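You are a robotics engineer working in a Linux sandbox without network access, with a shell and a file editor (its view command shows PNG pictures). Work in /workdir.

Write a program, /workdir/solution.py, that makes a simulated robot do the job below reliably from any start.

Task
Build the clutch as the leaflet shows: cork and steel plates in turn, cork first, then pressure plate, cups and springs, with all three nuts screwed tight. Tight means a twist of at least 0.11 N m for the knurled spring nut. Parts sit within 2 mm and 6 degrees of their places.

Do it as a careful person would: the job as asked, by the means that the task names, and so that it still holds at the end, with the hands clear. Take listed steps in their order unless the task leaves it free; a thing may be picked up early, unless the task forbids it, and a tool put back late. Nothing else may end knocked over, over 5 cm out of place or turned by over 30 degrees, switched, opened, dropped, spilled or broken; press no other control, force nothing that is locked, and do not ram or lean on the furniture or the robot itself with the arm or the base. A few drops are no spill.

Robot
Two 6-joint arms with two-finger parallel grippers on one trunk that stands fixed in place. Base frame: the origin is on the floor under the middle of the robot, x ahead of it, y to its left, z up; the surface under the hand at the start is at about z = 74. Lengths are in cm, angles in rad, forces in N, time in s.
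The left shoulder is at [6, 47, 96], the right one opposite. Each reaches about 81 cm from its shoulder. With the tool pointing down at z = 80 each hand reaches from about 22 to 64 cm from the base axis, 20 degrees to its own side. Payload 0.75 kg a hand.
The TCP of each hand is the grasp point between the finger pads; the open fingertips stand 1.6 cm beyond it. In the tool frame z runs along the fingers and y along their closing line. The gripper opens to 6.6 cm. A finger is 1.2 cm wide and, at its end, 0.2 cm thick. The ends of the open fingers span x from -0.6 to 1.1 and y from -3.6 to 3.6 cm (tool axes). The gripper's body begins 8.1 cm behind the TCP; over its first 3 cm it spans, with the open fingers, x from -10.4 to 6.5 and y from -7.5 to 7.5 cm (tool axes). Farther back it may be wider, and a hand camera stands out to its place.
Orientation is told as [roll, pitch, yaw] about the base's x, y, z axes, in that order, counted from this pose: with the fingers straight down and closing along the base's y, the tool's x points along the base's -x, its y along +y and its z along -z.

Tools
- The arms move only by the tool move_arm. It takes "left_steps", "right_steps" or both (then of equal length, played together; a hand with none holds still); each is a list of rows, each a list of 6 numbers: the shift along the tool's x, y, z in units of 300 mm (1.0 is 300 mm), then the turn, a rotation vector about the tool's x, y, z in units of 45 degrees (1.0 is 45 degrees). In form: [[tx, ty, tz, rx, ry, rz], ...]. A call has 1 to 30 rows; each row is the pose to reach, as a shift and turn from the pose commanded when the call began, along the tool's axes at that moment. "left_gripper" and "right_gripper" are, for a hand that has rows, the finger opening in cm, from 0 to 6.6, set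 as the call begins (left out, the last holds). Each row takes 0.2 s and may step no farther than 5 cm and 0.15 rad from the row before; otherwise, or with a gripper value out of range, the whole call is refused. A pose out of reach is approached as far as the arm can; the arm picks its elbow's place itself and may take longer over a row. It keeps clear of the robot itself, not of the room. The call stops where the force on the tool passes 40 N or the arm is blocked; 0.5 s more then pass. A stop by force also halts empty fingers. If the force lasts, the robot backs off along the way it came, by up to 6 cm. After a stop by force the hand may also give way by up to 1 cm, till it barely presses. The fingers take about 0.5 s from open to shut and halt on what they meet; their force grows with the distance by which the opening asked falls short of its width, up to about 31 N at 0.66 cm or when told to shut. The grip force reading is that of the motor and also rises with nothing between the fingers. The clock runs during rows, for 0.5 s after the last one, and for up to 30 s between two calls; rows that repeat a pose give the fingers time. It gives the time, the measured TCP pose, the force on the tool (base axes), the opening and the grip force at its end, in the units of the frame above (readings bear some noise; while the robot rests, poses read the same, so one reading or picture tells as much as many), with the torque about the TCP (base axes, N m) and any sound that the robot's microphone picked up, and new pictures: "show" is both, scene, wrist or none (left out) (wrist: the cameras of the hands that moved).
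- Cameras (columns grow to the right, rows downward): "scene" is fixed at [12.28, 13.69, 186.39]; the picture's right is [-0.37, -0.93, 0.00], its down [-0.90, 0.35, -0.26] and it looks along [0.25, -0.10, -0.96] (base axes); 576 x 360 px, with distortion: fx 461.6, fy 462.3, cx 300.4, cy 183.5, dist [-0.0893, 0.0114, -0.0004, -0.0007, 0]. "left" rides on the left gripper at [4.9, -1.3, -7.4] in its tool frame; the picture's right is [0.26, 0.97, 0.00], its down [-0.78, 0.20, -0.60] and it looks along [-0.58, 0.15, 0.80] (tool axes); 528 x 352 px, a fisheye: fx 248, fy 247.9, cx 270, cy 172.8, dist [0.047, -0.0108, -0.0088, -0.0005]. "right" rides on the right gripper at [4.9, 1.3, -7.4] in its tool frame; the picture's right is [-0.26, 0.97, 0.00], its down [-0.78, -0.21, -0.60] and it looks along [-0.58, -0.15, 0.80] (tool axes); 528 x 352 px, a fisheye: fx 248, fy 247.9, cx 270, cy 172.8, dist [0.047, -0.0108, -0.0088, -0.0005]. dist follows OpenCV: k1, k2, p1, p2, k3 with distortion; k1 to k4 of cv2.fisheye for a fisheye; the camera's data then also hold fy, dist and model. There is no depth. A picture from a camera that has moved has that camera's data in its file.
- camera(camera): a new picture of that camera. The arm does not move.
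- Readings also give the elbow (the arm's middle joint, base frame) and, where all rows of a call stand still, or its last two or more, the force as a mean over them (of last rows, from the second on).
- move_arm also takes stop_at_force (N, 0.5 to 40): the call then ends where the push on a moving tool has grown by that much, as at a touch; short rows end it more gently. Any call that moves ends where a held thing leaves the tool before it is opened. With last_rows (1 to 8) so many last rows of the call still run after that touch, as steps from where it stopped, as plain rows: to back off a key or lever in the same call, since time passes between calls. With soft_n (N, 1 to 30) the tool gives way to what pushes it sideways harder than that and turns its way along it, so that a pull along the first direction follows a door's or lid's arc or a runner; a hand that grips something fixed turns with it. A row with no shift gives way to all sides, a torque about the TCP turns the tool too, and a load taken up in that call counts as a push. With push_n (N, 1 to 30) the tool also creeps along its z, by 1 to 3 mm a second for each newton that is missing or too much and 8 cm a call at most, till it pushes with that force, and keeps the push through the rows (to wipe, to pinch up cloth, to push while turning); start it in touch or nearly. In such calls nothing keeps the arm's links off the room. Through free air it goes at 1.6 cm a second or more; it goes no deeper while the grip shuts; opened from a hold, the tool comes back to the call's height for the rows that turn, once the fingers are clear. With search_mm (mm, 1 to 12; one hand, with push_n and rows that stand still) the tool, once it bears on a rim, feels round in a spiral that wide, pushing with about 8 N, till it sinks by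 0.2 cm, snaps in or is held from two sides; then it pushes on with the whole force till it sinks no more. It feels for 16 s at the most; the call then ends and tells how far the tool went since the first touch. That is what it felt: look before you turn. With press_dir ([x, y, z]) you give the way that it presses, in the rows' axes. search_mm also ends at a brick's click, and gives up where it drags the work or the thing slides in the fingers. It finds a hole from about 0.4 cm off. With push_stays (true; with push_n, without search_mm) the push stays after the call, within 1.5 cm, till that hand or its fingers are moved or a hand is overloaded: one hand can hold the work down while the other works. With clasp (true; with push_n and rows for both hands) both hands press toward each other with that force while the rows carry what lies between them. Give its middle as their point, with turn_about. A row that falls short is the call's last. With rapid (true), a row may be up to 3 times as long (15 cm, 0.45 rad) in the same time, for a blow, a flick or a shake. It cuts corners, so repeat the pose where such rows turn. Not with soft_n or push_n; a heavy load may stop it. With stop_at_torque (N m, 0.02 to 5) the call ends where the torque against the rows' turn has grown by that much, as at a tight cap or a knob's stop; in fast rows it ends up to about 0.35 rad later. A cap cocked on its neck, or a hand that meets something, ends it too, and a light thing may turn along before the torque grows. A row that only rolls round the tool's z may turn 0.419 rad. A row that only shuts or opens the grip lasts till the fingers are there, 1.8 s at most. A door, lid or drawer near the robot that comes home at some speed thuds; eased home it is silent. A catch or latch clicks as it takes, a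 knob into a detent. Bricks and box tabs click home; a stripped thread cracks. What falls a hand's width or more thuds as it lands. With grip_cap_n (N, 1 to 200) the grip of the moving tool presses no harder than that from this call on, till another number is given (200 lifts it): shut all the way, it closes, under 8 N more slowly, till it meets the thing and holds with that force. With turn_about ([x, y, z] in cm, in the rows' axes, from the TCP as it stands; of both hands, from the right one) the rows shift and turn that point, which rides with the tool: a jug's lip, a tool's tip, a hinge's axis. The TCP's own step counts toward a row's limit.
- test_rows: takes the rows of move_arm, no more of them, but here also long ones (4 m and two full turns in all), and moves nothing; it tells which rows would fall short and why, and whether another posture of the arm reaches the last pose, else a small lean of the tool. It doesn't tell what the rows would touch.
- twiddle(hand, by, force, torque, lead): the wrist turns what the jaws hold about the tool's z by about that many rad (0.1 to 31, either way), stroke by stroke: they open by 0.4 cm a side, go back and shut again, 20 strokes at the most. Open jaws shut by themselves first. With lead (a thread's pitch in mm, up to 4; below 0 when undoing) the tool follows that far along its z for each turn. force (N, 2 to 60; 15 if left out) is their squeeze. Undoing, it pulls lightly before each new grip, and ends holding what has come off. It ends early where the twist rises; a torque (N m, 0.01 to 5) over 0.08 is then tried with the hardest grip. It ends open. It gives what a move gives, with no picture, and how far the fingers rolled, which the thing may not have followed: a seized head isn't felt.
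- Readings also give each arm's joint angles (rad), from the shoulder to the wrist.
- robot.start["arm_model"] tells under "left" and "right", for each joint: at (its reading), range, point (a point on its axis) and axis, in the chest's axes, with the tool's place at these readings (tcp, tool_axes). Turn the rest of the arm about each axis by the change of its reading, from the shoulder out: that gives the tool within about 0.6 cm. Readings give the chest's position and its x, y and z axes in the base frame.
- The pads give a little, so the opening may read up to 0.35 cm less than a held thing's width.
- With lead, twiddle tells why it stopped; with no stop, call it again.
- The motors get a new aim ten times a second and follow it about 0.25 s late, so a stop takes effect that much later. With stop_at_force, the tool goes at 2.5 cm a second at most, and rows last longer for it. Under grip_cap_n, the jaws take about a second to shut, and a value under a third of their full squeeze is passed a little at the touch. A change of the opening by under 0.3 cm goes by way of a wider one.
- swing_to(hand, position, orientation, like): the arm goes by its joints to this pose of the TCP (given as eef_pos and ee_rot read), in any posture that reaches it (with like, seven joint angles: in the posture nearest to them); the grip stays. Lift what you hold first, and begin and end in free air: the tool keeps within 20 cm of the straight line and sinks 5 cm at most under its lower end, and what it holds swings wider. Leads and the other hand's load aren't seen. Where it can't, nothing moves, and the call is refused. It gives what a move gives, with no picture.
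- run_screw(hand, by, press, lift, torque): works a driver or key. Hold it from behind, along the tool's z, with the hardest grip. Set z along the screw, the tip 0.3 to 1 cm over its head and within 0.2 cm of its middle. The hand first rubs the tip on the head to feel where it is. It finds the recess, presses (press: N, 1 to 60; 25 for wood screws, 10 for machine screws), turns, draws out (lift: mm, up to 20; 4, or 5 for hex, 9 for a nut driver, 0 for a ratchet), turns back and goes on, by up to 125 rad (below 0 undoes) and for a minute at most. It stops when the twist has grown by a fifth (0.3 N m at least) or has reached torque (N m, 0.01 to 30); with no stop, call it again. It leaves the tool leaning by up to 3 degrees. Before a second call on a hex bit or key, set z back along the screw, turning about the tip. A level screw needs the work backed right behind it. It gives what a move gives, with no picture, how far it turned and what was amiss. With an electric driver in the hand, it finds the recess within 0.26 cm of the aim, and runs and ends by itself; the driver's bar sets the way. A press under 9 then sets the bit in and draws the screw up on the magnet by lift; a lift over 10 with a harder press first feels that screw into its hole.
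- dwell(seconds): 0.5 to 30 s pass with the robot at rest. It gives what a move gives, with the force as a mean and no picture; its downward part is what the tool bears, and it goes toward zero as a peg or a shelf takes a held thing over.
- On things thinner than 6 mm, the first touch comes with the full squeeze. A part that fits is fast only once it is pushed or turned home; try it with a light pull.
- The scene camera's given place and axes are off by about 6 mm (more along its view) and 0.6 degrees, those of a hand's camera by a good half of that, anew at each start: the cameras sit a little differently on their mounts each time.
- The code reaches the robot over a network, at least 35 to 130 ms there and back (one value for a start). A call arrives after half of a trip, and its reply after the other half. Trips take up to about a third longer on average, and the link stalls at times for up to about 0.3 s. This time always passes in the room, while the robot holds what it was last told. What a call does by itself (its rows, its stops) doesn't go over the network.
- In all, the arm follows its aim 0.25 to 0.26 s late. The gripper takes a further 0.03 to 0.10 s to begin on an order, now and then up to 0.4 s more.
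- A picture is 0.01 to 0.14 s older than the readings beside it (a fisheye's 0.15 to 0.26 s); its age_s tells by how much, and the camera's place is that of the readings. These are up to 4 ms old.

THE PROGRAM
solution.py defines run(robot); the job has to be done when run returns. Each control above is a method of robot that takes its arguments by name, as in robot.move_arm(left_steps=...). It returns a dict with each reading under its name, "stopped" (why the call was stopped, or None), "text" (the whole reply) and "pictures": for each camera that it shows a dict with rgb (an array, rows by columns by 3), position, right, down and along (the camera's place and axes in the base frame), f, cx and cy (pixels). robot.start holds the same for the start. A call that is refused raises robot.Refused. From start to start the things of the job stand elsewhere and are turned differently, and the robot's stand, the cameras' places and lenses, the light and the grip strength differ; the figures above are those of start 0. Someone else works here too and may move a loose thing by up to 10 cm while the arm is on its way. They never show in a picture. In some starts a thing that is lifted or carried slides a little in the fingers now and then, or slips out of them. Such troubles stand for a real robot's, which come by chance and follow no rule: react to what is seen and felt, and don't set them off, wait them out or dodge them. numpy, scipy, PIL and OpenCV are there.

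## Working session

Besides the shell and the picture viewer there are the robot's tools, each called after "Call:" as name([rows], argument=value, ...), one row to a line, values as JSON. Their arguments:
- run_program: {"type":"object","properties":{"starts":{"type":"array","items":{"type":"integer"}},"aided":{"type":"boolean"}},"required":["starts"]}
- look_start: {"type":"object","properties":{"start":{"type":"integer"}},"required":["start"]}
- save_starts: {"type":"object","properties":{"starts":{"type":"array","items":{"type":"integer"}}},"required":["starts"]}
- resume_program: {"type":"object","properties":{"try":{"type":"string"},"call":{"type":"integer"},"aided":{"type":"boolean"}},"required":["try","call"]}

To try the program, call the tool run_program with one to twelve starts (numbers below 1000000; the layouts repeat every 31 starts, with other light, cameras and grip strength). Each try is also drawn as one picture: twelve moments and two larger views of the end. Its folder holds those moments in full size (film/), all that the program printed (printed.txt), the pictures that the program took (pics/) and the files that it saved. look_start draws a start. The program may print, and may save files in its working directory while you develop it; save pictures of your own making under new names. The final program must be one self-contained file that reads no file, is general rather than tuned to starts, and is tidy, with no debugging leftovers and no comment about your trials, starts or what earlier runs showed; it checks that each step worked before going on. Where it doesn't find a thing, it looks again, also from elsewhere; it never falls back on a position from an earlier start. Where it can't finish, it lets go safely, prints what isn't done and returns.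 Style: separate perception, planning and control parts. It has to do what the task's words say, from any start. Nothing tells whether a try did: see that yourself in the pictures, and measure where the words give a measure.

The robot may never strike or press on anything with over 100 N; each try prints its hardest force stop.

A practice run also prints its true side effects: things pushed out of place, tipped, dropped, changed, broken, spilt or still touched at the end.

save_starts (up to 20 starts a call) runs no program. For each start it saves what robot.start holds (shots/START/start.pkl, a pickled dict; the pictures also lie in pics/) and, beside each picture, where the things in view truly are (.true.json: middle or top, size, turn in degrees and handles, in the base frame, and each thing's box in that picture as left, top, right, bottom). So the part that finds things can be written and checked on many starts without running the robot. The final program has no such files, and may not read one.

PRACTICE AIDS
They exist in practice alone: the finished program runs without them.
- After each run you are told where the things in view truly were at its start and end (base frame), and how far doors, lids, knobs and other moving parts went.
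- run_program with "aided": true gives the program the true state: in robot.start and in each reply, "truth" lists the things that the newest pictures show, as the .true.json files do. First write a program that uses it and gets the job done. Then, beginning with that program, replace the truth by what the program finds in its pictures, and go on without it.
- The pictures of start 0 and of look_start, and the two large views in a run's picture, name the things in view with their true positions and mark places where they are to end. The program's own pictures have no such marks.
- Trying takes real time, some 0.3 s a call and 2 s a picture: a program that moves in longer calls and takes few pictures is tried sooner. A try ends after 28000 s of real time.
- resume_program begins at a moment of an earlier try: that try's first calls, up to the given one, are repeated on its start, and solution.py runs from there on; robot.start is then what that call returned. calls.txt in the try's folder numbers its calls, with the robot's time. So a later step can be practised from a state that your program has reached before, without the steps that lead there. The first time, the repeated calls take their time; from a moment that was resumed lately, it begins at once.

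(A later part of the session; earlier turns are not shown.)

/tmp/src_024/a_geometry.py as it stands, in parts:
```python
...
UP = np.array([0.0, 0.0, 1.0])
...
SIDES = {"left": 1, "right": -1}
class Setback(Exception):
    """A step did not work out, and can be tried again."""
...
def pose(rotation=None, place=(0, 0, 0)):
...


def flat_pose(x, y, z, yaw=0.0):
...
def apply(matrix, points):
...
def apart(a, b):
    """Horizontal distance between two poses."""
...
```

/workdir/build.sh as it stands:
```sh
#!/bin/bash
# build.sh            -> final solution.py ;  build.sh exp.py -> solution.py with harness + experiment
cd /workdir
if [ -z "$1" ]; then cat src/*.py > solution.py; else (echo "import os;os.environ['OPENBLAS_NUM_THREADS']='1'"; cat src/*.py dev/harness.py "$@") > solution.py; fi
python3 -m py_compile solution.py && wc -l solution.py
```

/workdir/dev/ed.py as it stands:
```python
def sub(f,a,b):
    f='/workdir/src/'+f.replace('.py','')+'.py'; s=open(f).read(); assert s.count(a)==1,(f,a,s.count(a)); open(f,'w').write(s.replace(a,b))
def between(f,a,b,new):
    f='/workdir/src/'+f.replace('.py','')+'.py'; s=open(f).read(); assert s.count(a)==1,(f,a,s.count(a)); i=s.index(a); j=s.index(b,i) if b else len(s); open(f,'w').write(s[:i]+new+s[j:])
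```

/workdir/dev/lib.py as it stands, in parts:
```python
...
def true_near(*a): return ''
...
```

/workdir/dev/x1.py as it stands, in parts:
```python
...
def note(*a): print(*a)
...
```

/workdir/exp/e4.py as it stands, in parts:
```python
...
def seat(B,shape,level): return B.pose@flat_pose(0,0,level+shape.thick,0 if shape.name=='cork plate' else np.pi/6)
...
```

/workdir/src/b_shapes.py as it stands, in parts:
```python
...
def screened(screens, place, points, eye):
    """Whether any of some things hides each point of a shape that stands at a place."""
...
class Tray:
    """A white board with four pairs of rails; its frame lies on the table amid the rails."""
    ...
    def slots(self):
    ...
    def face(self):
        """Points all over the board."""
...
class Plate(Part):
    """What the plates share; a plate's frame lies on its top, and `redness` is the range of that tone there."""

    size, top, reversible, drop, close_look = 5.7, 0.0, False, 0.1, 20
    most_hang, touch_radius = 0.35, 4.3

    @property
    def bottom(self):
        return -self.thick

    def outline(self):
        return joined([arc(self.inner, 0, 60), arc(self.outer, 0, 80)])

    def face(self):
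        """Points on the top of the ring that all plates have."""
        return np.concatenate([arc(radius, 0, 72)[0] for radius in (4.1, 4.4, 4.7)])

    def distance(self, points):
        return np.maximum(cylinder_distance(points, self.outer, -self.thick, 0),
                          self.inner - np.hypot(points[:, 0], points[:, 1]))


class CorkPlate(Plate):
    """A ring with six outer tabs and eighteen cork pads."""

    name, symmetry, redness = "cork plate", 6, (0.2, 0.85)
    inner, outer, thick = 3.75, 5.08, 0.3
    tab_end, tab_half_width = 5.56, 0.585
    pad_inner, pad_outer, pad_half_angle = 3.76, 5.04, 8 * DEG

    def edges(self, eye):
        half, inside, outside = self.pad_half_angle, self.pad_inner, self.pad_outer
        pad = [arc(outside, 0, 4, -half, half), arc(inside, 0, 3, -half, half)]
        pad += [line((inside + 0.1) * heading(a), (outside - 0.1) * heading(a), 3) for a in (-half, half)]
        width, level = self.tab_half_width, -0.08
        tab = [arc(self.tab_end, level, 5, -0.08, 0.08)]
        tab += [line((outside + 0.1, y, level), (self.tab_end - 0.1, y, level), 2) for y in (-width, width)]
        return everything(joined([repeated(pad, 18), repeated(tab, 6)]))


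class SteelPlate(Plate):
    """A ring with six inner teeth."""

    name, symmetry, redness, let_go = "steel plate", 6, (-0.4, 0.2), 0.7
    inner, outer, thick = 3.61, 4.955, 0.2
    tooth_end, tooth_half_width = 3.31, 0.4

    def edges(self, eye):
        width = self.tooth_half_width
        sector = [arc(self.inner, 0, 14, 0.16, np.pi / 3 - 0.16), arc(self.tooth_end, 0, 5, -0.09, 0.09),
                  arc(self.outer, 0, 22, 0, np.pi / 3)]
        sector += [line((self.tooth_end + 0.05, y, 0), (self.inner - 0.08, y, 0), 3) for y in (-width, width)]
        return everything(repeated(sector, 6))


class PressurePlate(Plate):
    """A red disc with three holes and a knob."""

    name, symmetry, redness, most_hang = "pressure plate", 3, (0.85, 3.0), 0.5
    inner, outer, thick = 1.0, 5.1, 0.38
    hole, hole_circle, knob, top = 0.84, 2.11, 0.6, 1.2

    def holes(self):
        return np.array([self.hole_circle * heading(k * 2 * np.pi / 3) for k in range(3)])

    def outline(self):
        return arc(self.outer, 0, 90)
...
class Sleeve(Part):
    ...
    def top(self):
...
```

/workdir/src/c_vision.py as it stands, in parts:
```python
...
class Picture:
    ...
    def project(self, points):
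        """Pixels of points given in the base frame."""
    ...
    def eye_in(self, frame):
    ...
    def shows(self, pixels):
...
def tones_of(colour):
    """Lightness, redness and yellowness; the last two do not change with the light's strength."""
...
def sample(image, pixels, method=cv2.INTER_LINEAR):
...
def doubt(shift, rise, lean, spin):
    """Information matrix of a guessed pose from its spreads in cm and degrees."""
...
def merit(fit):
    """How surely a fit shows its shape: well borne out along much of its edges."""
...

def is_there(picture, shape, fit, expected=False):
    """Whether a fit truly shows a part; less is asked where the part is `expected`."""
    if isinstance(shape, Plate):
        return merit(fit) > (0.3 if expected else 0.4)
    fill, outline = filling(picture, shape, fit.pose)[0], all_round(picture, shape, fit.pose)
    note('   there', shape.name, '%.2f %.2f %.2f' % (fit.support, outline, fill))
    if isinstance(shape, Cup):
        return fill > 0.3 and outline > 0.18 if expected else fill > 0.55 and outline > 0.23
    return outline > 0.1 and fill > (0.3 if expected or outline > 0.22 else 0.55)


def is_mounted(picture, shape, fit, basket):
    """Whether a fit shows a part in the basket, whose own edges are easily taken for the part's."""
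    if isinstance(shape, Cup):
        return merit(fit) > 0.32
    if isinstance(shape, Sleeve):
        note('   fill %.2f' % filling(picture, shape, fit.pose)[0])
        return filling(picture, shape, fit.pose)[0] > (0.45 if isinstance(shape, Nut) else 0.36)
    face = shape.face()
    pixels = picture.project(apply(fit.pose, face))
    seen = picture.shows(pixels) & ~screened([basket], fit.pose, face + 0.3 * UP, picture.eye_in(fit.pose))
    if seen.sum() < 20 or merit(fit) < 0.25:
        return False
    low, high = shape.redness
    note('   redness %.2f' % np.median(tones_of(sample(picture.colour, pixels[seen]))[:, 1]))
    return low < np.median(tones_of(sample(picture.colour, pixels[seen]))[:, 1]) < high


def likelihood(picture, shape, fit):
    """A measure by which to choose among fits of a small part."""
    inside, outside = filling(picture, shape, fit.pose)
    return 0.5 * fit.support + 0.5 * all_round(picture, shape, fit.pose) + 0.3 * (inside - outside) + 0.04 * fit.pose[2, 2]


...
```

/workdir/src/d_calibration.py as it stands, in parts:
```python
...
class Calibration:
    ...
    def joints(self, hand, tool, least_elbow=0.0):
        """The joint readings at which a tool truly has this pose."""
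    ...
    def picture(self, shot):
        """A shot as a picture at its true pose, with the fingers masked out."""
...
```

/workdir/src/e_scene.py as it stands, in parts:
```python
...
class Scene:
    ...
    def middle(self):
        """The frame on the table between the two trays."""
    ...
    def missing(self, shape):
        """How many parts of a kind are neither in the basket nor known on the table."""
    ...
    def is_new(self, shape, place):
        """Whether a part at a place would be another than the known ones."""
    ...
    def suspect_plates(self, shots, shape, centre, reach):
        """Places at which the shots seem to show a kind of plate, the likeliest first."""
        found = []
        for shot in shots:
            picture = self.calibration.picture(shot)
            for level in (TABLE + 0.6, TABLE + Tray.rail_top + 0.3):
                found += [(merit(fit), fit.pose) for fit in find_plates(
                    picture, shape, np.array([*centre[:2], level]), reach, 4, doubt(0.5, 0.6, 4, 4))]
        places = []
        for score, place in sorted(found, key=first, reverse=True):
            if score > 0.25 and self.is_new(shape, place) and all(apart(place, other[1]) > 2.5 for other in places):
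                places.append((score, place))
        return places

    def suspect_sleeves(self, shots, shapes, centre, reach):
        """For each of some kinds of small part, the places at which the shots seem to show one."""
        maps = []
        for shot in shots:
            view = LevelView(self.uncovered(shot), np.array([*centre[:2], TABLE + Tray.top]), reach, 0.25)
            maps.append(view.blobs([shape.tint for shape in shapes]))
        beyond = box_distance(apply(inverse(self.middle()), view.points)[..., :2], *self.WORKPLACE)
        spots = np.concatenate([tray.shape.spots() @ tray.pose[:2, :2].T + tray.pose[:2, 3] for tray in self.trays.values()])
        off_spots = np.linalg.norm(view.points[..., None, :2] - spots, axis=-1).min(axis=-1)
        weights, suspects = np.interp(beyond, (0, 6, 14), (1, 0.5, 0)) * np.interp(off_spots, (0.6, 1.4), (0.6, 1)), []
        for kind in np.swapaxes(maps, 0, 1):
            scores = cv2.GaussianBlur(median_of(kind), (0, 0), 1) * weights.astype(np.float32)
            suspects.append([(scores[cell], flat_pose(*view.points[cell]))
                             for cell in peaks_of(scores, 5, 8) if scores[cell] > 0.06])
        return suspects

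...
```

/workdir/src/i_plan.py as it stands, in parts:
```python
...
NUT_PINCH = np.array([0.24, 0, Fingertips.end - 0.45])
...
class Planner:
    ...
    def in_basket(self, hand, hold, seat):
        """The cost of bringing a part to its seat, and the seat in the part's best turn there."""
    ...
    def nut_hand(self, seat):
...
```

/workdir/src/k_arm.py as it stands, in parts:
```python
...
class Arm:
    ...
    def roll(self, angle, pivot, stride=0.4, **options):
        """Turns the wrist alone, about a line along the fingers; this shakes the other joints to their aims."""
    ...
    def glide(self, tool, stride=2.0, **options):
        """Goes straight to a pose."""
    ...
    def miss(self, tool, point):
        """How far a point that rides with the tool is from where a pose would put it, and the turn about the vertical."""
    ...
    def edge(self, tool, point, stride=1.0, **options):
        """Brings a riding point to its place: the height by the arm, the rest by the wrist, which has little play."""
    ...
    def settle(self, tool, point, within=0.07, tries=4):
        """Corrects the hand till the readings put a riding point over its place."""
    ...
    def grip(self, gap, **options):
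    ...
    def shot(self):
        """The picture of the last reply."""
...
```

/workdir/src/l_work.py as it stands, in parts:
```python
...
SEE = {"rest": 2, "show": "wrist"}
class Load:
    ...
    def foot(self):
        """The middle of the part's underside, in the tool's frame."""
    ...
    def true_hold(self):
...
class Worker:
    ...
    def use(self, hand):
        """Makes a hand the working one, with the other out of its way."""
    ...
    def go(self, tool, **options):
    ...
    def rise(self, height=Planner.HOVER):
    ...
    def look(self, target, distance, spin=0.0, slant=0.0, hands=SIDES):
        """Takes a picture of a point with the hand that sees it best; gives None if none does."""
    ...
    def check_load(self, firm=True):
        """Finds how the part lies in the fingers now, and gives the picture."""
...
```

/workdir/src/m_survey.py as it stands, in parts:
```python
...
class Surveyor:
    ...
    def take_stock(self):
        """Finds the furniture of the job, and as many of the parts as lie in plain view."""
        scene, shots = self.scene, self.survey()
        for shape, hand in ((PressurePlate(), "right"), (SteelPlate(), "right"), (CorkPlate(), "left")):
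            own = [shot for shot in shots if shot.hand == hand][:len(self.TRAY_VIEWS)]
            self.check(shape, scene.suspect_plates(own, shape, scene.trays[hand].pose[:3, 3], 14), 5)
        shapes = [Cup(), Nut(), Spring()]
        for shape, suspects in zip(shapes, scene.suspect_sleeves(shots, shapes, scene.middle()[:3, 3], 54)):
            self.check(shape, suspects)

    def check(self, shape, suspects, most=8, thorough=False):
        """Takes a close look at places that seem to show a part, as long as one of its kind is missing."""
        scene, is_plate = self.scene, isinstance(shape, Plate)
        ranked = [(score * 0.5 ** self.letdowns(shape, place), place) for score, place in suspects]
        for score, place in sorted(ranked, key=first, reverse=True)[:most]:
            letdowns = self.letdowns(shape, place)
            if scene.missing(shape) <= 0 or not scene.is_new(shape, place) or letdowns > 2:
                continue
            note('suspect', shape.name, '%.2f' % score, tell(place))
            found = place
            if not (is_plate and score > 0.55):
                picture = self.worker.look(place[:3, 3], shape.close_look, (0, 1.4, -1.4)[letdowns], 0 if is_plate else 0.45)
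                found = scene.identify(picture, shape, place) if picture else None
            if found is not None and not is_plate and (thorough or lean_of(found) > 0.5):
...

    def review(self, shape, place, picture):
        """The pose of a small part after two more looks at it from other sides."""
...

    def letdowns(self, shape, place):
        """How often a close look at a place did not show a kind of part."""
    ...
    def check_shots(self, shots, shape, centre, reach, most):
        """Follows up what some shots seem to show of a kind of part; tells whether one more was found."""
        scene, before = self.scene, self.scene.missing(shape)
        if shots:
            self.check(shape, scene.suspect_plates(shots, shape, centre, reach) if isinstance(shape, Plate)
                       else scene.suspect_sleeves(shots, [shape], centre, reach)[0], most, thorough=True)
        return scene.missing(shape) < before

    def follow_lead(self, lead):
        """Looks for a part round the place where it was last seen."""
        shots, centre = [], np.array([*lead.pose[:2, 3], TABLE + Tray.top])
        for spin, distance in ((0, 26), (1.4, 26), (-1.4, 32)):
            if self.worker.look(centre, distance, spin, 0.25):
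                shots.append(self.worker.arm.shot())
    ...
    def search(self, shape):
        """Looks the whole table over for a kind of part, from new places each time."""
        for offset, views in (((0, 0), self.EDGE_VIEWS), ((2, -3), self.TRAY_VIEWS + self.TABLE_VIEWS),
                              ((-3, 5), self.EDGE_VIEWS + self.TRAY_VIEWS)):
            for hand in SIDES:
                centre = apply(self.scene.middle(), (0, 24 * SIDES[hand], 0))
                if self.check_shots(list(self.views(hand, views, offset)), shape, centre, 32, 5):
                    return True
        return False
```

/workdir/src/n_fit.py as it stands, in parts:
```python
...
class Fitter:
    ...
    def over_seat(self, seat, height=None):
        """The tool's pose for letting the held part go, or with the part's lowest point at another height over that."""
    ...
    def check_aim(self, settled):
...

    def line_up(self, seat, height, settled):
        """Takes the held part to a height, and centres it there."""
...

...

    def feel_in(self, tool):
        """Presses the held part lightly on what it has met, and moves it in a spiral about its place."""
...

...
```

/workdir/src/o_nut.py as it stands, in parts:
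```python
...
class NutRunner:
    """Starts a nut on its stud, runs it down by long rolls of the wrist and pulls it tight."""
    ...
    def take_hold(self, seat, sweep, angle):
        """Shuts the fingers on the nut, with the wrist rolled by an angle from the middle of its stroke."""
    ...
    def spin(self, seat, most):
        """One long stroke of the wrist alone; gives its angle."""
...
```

```bash
cd /workdir/dev; cat > e_.py <<'E'
from ed import *
between('c_vision',"def is_there(","    fill, outline = filling",'''def coloured_share(picture, shape, place, screens=()):
    """The share of a plate's top that has the redness of its kind; less is asked where glare pales it."""
    face, (low, high) = shape.face(), shape.redness
    pixels = picture.project(apply(place, face))
    seen = picture.shows(pixels) & ~screened(screens, place, face + 0.3 * UP, picture.eye_in(place))
    if seen.sum() < 20:
        return 0.0
    colour = sample(picture.colour, pixels[seen])
    redness = tones_of(colour)[:, 1]
    return np.mean((redness > np.where(colour[:, 0] > 248, 0.45 * low, low)) & (redness < high))


def is_there(picture, shape, fit, expected=False):
    """Whether a fit truly shows a part; less is asked where the part is `expected`."""
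    if isinstance(shape, Plate):
        note('   colour %.2f' % coloured_share(picture, shape, fit.pose))
        return merit(fit) > (0.28 if expected else 0.37) and coloured_share(picture, shape, fit.pose) > 0.35
''')
between('c_vision',"    face = shape.face()\n    pixels = picture.project(apply(fit.pose, face))","\n\ndef likelihood",'''    note('   colour %.2f' % coloured_share(picture, shape, fit.pose, [basket]))
    return merit(fit) > 0.25 and coloured_share(picture, shape, fit.pose, [basket]) > 0.5
''')
sub('e_scene',"""                    picture, shape, np.array([*centre[:2], level]), reach, 4, doubt(0.5, 0.6, 4, 4))]
""","""                    picture, shape, np.array([*centre[:2], level]), reach, 4, doubt(0.5, 0.6, 4, 4))
                          if coloured_share(picture, shape, fit.pose) > 0.35]
""")
sub('e_scene',"""    def suspect_sleeves(""","""    def bare_slots(self, shape):
        \"\"\"The places on the rails of a kind of plate's own tray at which no plate is known to lie.\"\"\"
        tray, plates = self.trays[shape.side], [part for part in self.parts if isinstance(part.shape, Plate)]
        places = [tray.pose @ flat_pose(*slot, Tray.rail_top + shape.thick) for slot in tray.shape.slots()]
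        return [place for place in places if all(apart(place, plate.pose) > 4 for plate in plates)]

    def suspect_sleeves(""")
sub('b_shapes','''name, symmetry, redness = "cork plate", 6, (0.2, 0.85)''','''name, side, symmetry, redness = "cork plate", "left", 6, (0.2, 0.85)''')
sub('b_shapes','''name, symmetry, redness, let_go = "steel plate", 6,''','''name, side, symmetry, redness, let_go = "steel plate", "right", 6,''')
sub('b_shapes','''name, symmetry, redness, most_hang = "pressure plate", 3,''','''name, side, symmetry, redness, most_hang = "pressure plate", "right", 3,''')
sub('b_shapes','''"""What the plates share; a plate's frame lies on its top, and `redness` is the range of that tone there."""''','''"""What the plates share; a plate's frame lies on its top.

    `side` tells on whose tray a kind is laid out, and `redness` is the range of that tone on its top.
    """''')
sub('m_survey',"""        for shape, hand in ((PressurePlate(), "right"), (SteelPlate(), "right"), (CorkPlate(), "left")):
            own = [shot for shot in shots if shot.hand == hand][:len(self.TRAY_VIEWS)]
            self.check(shape, scene.suspect_plates(own, shape, scene.trays[hand].pose[:3, 3], 14), 5)
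""","""        for shape in (PressurePlate(), SteelPlate(), CorkPlate()):
            own = [shot for shot in shots if shot.hand == shape.side][:len(self.TRAY_VIEWS)]
            self.check(shape, scene.suspect_plates(own, shape, scene.trays[shape.side].pose[:3, 3], 14), 5)
            self.check_slots(shape)
""")
sub('m_survey',"""    def review(""","""    def check_slots(self, shape):
        \"\"\"Takes a close look at the bare rails for a ring that did not show from afar.\"\"\"
        if not isinstance(shape, PressurePlate):
            self.check(shape, [(0.2, place) for place in self.scene.bare_slots(shape)])

    def review(""")
sub('m_survey',"""        for offset, views in (((0, 0), self.EDGE_VIEWS), ((2, -3), self.TRAY_VIEWS + self.TABLE_VIEWS),
                              ((-3, 5), self.EDGE_VIEWS + self.TRAY_VIEWS)):
            for hand in SIDES:
                centre = apply(self.scene.middle(), (0, 24 * SIDES[hand], 0))
                if self.check_shots(list(self.views(hand, views, offset)), shape, centre, 32, 5):
                    return True
        return False
""","""        scene, before = self.scene, self.scene.missing(shape)
        for offset, views in (((0, 0), self.EDGE_VIEWS), ((2, -3), self.TRAY_VIEWS + self.TABLE_VIEWS),
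                              ((-3, 5), self.EDGE_VIEWS + self.TRAY_VIEWS)):
            if isinstance(shape, Plate):
                self.check_slots(shape)
            for hand in sorted(SIDES, key=lambda hand: hand != getattr(shape, "side", hand)):
                centre = apply(scene.middle(), (0, 24 * SIDES[hand], 0))
                if scene.missing(shape) < before or self.check_shots(list(self.views(hand, views, offset)), shape, centre, 32, 5):
                    return True
        return False
""")
between('n_fit',"    def line_up(","    def feel_in",'''    def line_up(self, seat, height, settled, known=True):
        """Takes the held part to a height, and centres it there; unless the basket's place is `known`, it must be seen."""
        arm, load = self.worker.arm, self.worker.load
        arm.edge(self.over_seat(seat, height), load.foot(), rest=1, show="wrist")
        if not self.check_aim(settled) and not known:
            self.scene.basket_lost = True
            raise Setback("the basket is not where it was")
        arm.settle(self.over_seat(seat, height), load.foot(), 0.1, 3)
        note('lined', arm.miss(self.over_seat(seat, height), load.foot()))

    def bring(self, seat):
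        """Brings the held part to just over the studs, and gives its seat in the turn in which it is to go down."""
        worker = self.worker
        turned = self.planner.in_basket(worker.arm.hand, worker.load.true_hold(), seat)[1]
        if turned is None:
            raise Setback("the %s does not fit in as it is held" % seat.shape.name)
        self.planner.attempt = self.over_seat(turned, 12.0)
        worker.go(self.over_seat(turned, 12.0), **SEE)
        seen = self.check_aim(False)
        worker.arm.glide(self.over_seat(turned, 10.2), 1.0)
        self.line_up(turned, self.OVER_STUDS, False, seen)
        return turned

    def back_off(self, seat, above):
        """Lifts a held part that did not go in, and aims it anew."""
        self.worker.arm.glide(self.over_seat(seat, above + 1.0), 0.7, **SEE)
        self.worker.check_load(firm=False)
        inside = above < self.OVER_STUDS
        self.line_up(seat, above, inside, inside)

''')
E
python3 e_.py; cd ..; python3 dev/s1.py 024 2>&1 | tail -3; sed -i 's/x=re.search(r.hang (-?\[\\d.\]+).,t);h=float(x\[1\]);y=.*$/x=re.search(r"hang (-?[\\d.]+)",t);h=float(x[1]) if x else 9;me=1/; s/out.append(. h%.1f(%.2f).%(h,me))/out.append(" h%.1f"%h)/' dev/s1.py; python3 dev/s1.py 025
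```

```text
024_start86  | co l0 | st l0 | co l0 | st r0> l0 h1.0(0.66) h1.2(0.65) E h0.5(0.52) | co l0 | st r0> l0 | co l0 f | pr l0 h0.4(0.54) | cu l0 | cu l0 | cu l0 | sp l0 | sp l0 h0.5(0.32) | sp r30> l0 h0.6(0.30) | nu r0> l0 f | nu r30> l0 f | nu l54 !683 l0 f
024_start89  | co l15 f h2.8(0.51) h2.8(0.59) E | st r30 !72 r30 !83 r30 | co l15 | st r30 | co l-15 | st r0> l30 | co l15 | pr r30 | cu l30 | cu l12 | cu l48 !279 l-48 h0.4(0.52) | sp l22 h0.1(0.21) | sp l22 | sp l22 | nu l30 f | nu l22 f | nu r36 f
024_start92  | co l0 | st r22> l8 h1.5(0.60) h1.7(0.58) E | co l0 | st r0> l0 h0.8(0.43) | co l0 | st r0> l8 | co l0 | pr r15> l15 | cu l0 | cu l0 f | cu l48 !294 l0 | sp l22 | sp l36 !334 l-36 h0.8(0.35) h1.8(0.24) E | sp l-62 !370 l-62 !375 l62 f h3.8(0.20) h0.5(0.34) | nu l0 f | nu l0 f | nu r0> l0 !701 l-90> l62 !737 l0 f
025_start100  | co l0 | st r30> l22 h2.8 h2.8 !113 l-15 h1.7 h1.7 E | st r0> l-15
025_start101  | co l15 | st r30 h1.4 h1.4 E h1.8 E h1.7 !84 l22 !94 h3.0 E h1.8 E h2.5 !125 l30 !135 h1.8 E h1.6 E h1.9 !161 l22 !175 h1.8 E | st l-15 !204 l-15 !225 r30 !238 r30 !250 r30
025_start102  | co l0 h2.9 h2.7 !53 l0 | st l-15 | st r0> l15
025_start103  | co l0> r15 !79 | st r-15 h1.8 h1.5 E h2.5 E h1.7 !115 r15 !125 h3.2 E h1.8 E h2.2 !152 r0 h1.7 h1.5 E | st r15
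025_start104  | co l0 | st l-15 | st r0> !106 r0> !116 r0> !128 r0> !139 r0> !150 r-15> !161 r0> !170 r15> !180 r0> !189 r0> !198 r0> !207
025_start105  | co l0 | st l-15 | st r0> l15 | st r0> l15 h1.2 h1.2 E h0.4 E
025_start106  | co l0 | st r30 !79 r30 h1.4 h1.4 E h1.0 E | st r30 | st r30
025_start107  | co l0 | st l30 h1.7 h1.7 E h1.7 E | st r0> l15 | st r0> l15
025_start108  | co l0 | st r22 | st r22 | st r22 !121 r22
025_start109  | co l0 | st l30 !74 l30 | st r0> l15 | st r0> l15
025_start110  | co l30 !54 l30 | st !109 !116 l30 f f h9.0 !320 h9.0 h2.4 !323 r30 !430 h9.0 h2.5 !446 l30 !553 h9.0 h2.5 !570 r30 !669 h9.0 h9.0 h2.0 E h9.0 h2.6 !696 r30 !790
025_start111  | co l0 | st l-15 | st r0> l-15 | st r0> l-15
```

```bash
cd /workdir/dev; cat > e_.py <<'E'
from ed import *
sub('m_survey',"""            letdowns = self.letdowns(shape, place)
            if scene.missing(shape) <= 0 or not scene.is_new(shape, place) or letdowns > 2:
                continue
""","""            if scene.missing(shape) <= 0 or not scene.is_new(shape, place) or score < 0.025:
                continue
""")
sub('m_survey',"""                picture = self.worker.look(place[:3, 3], shape.close_look, (0, 1.4, -1.4)[letdowns], 0 if is_plate else 0.45)
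""","""                spin = (0, 1.4, -1.4)[self.letdowns(shape, place) % 3]
                picture = self.worker.look(place[:3, 3], shape.close_look, spin, 0 if is_plate else 0.45)
""")
E
python3 e_.py; cd ..; cat > exp/modes.py <<'E'
LIMIT=5000
MODES={}
SPOIL={}
E
cat > exp/g1.py <<'E'
def nut_probe():
    tighten=NutRunner.tighten
    def yaw(s,seat): return true_near(Nut,s.scene.basket.pose@seat.pose)[1:3], true_near(Basket,s.scene.basket.pose)[2:3]
    def probe(s,seat):
        if seat.stud!=2: return tighten(s,seat)
        w=s.worker;w.use(s.planner.nut_hand(seat));arm=w.arm
        while s.turns<5.7: s.turns+=s.spin(seat,2*np.pi*(5.8-s.turns))/(2*np.pi)
        for rep in range(2):
            s.take_hold(seat,0.0,-.6)
            for k in range(16):
                with suppress(Slip): arm.roll(.075,NUT_PINCH,show='wrist')
                note('PROBE %.3f'%arm.joints[5],arm.torque[2],arm.gap,arm.reply[arm.hand+'_finger_force'],yaw(s,seat))
        s.turns+=2.4/2/np.pi
        ok=tighten(s,seat)
        for rep in range(5):
            s.spin(seat,2.4);note('FAST',yaw(s,seat))
        arm.grip(s.OPEN);w.rise();note('FAST END',yaw(s,seat))
        return ok
    NutRunner.tighten=probe
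nut_probe()
E
./build.sh exp/f2.py exp/g1.py
```

```text
3187 solution.py
```

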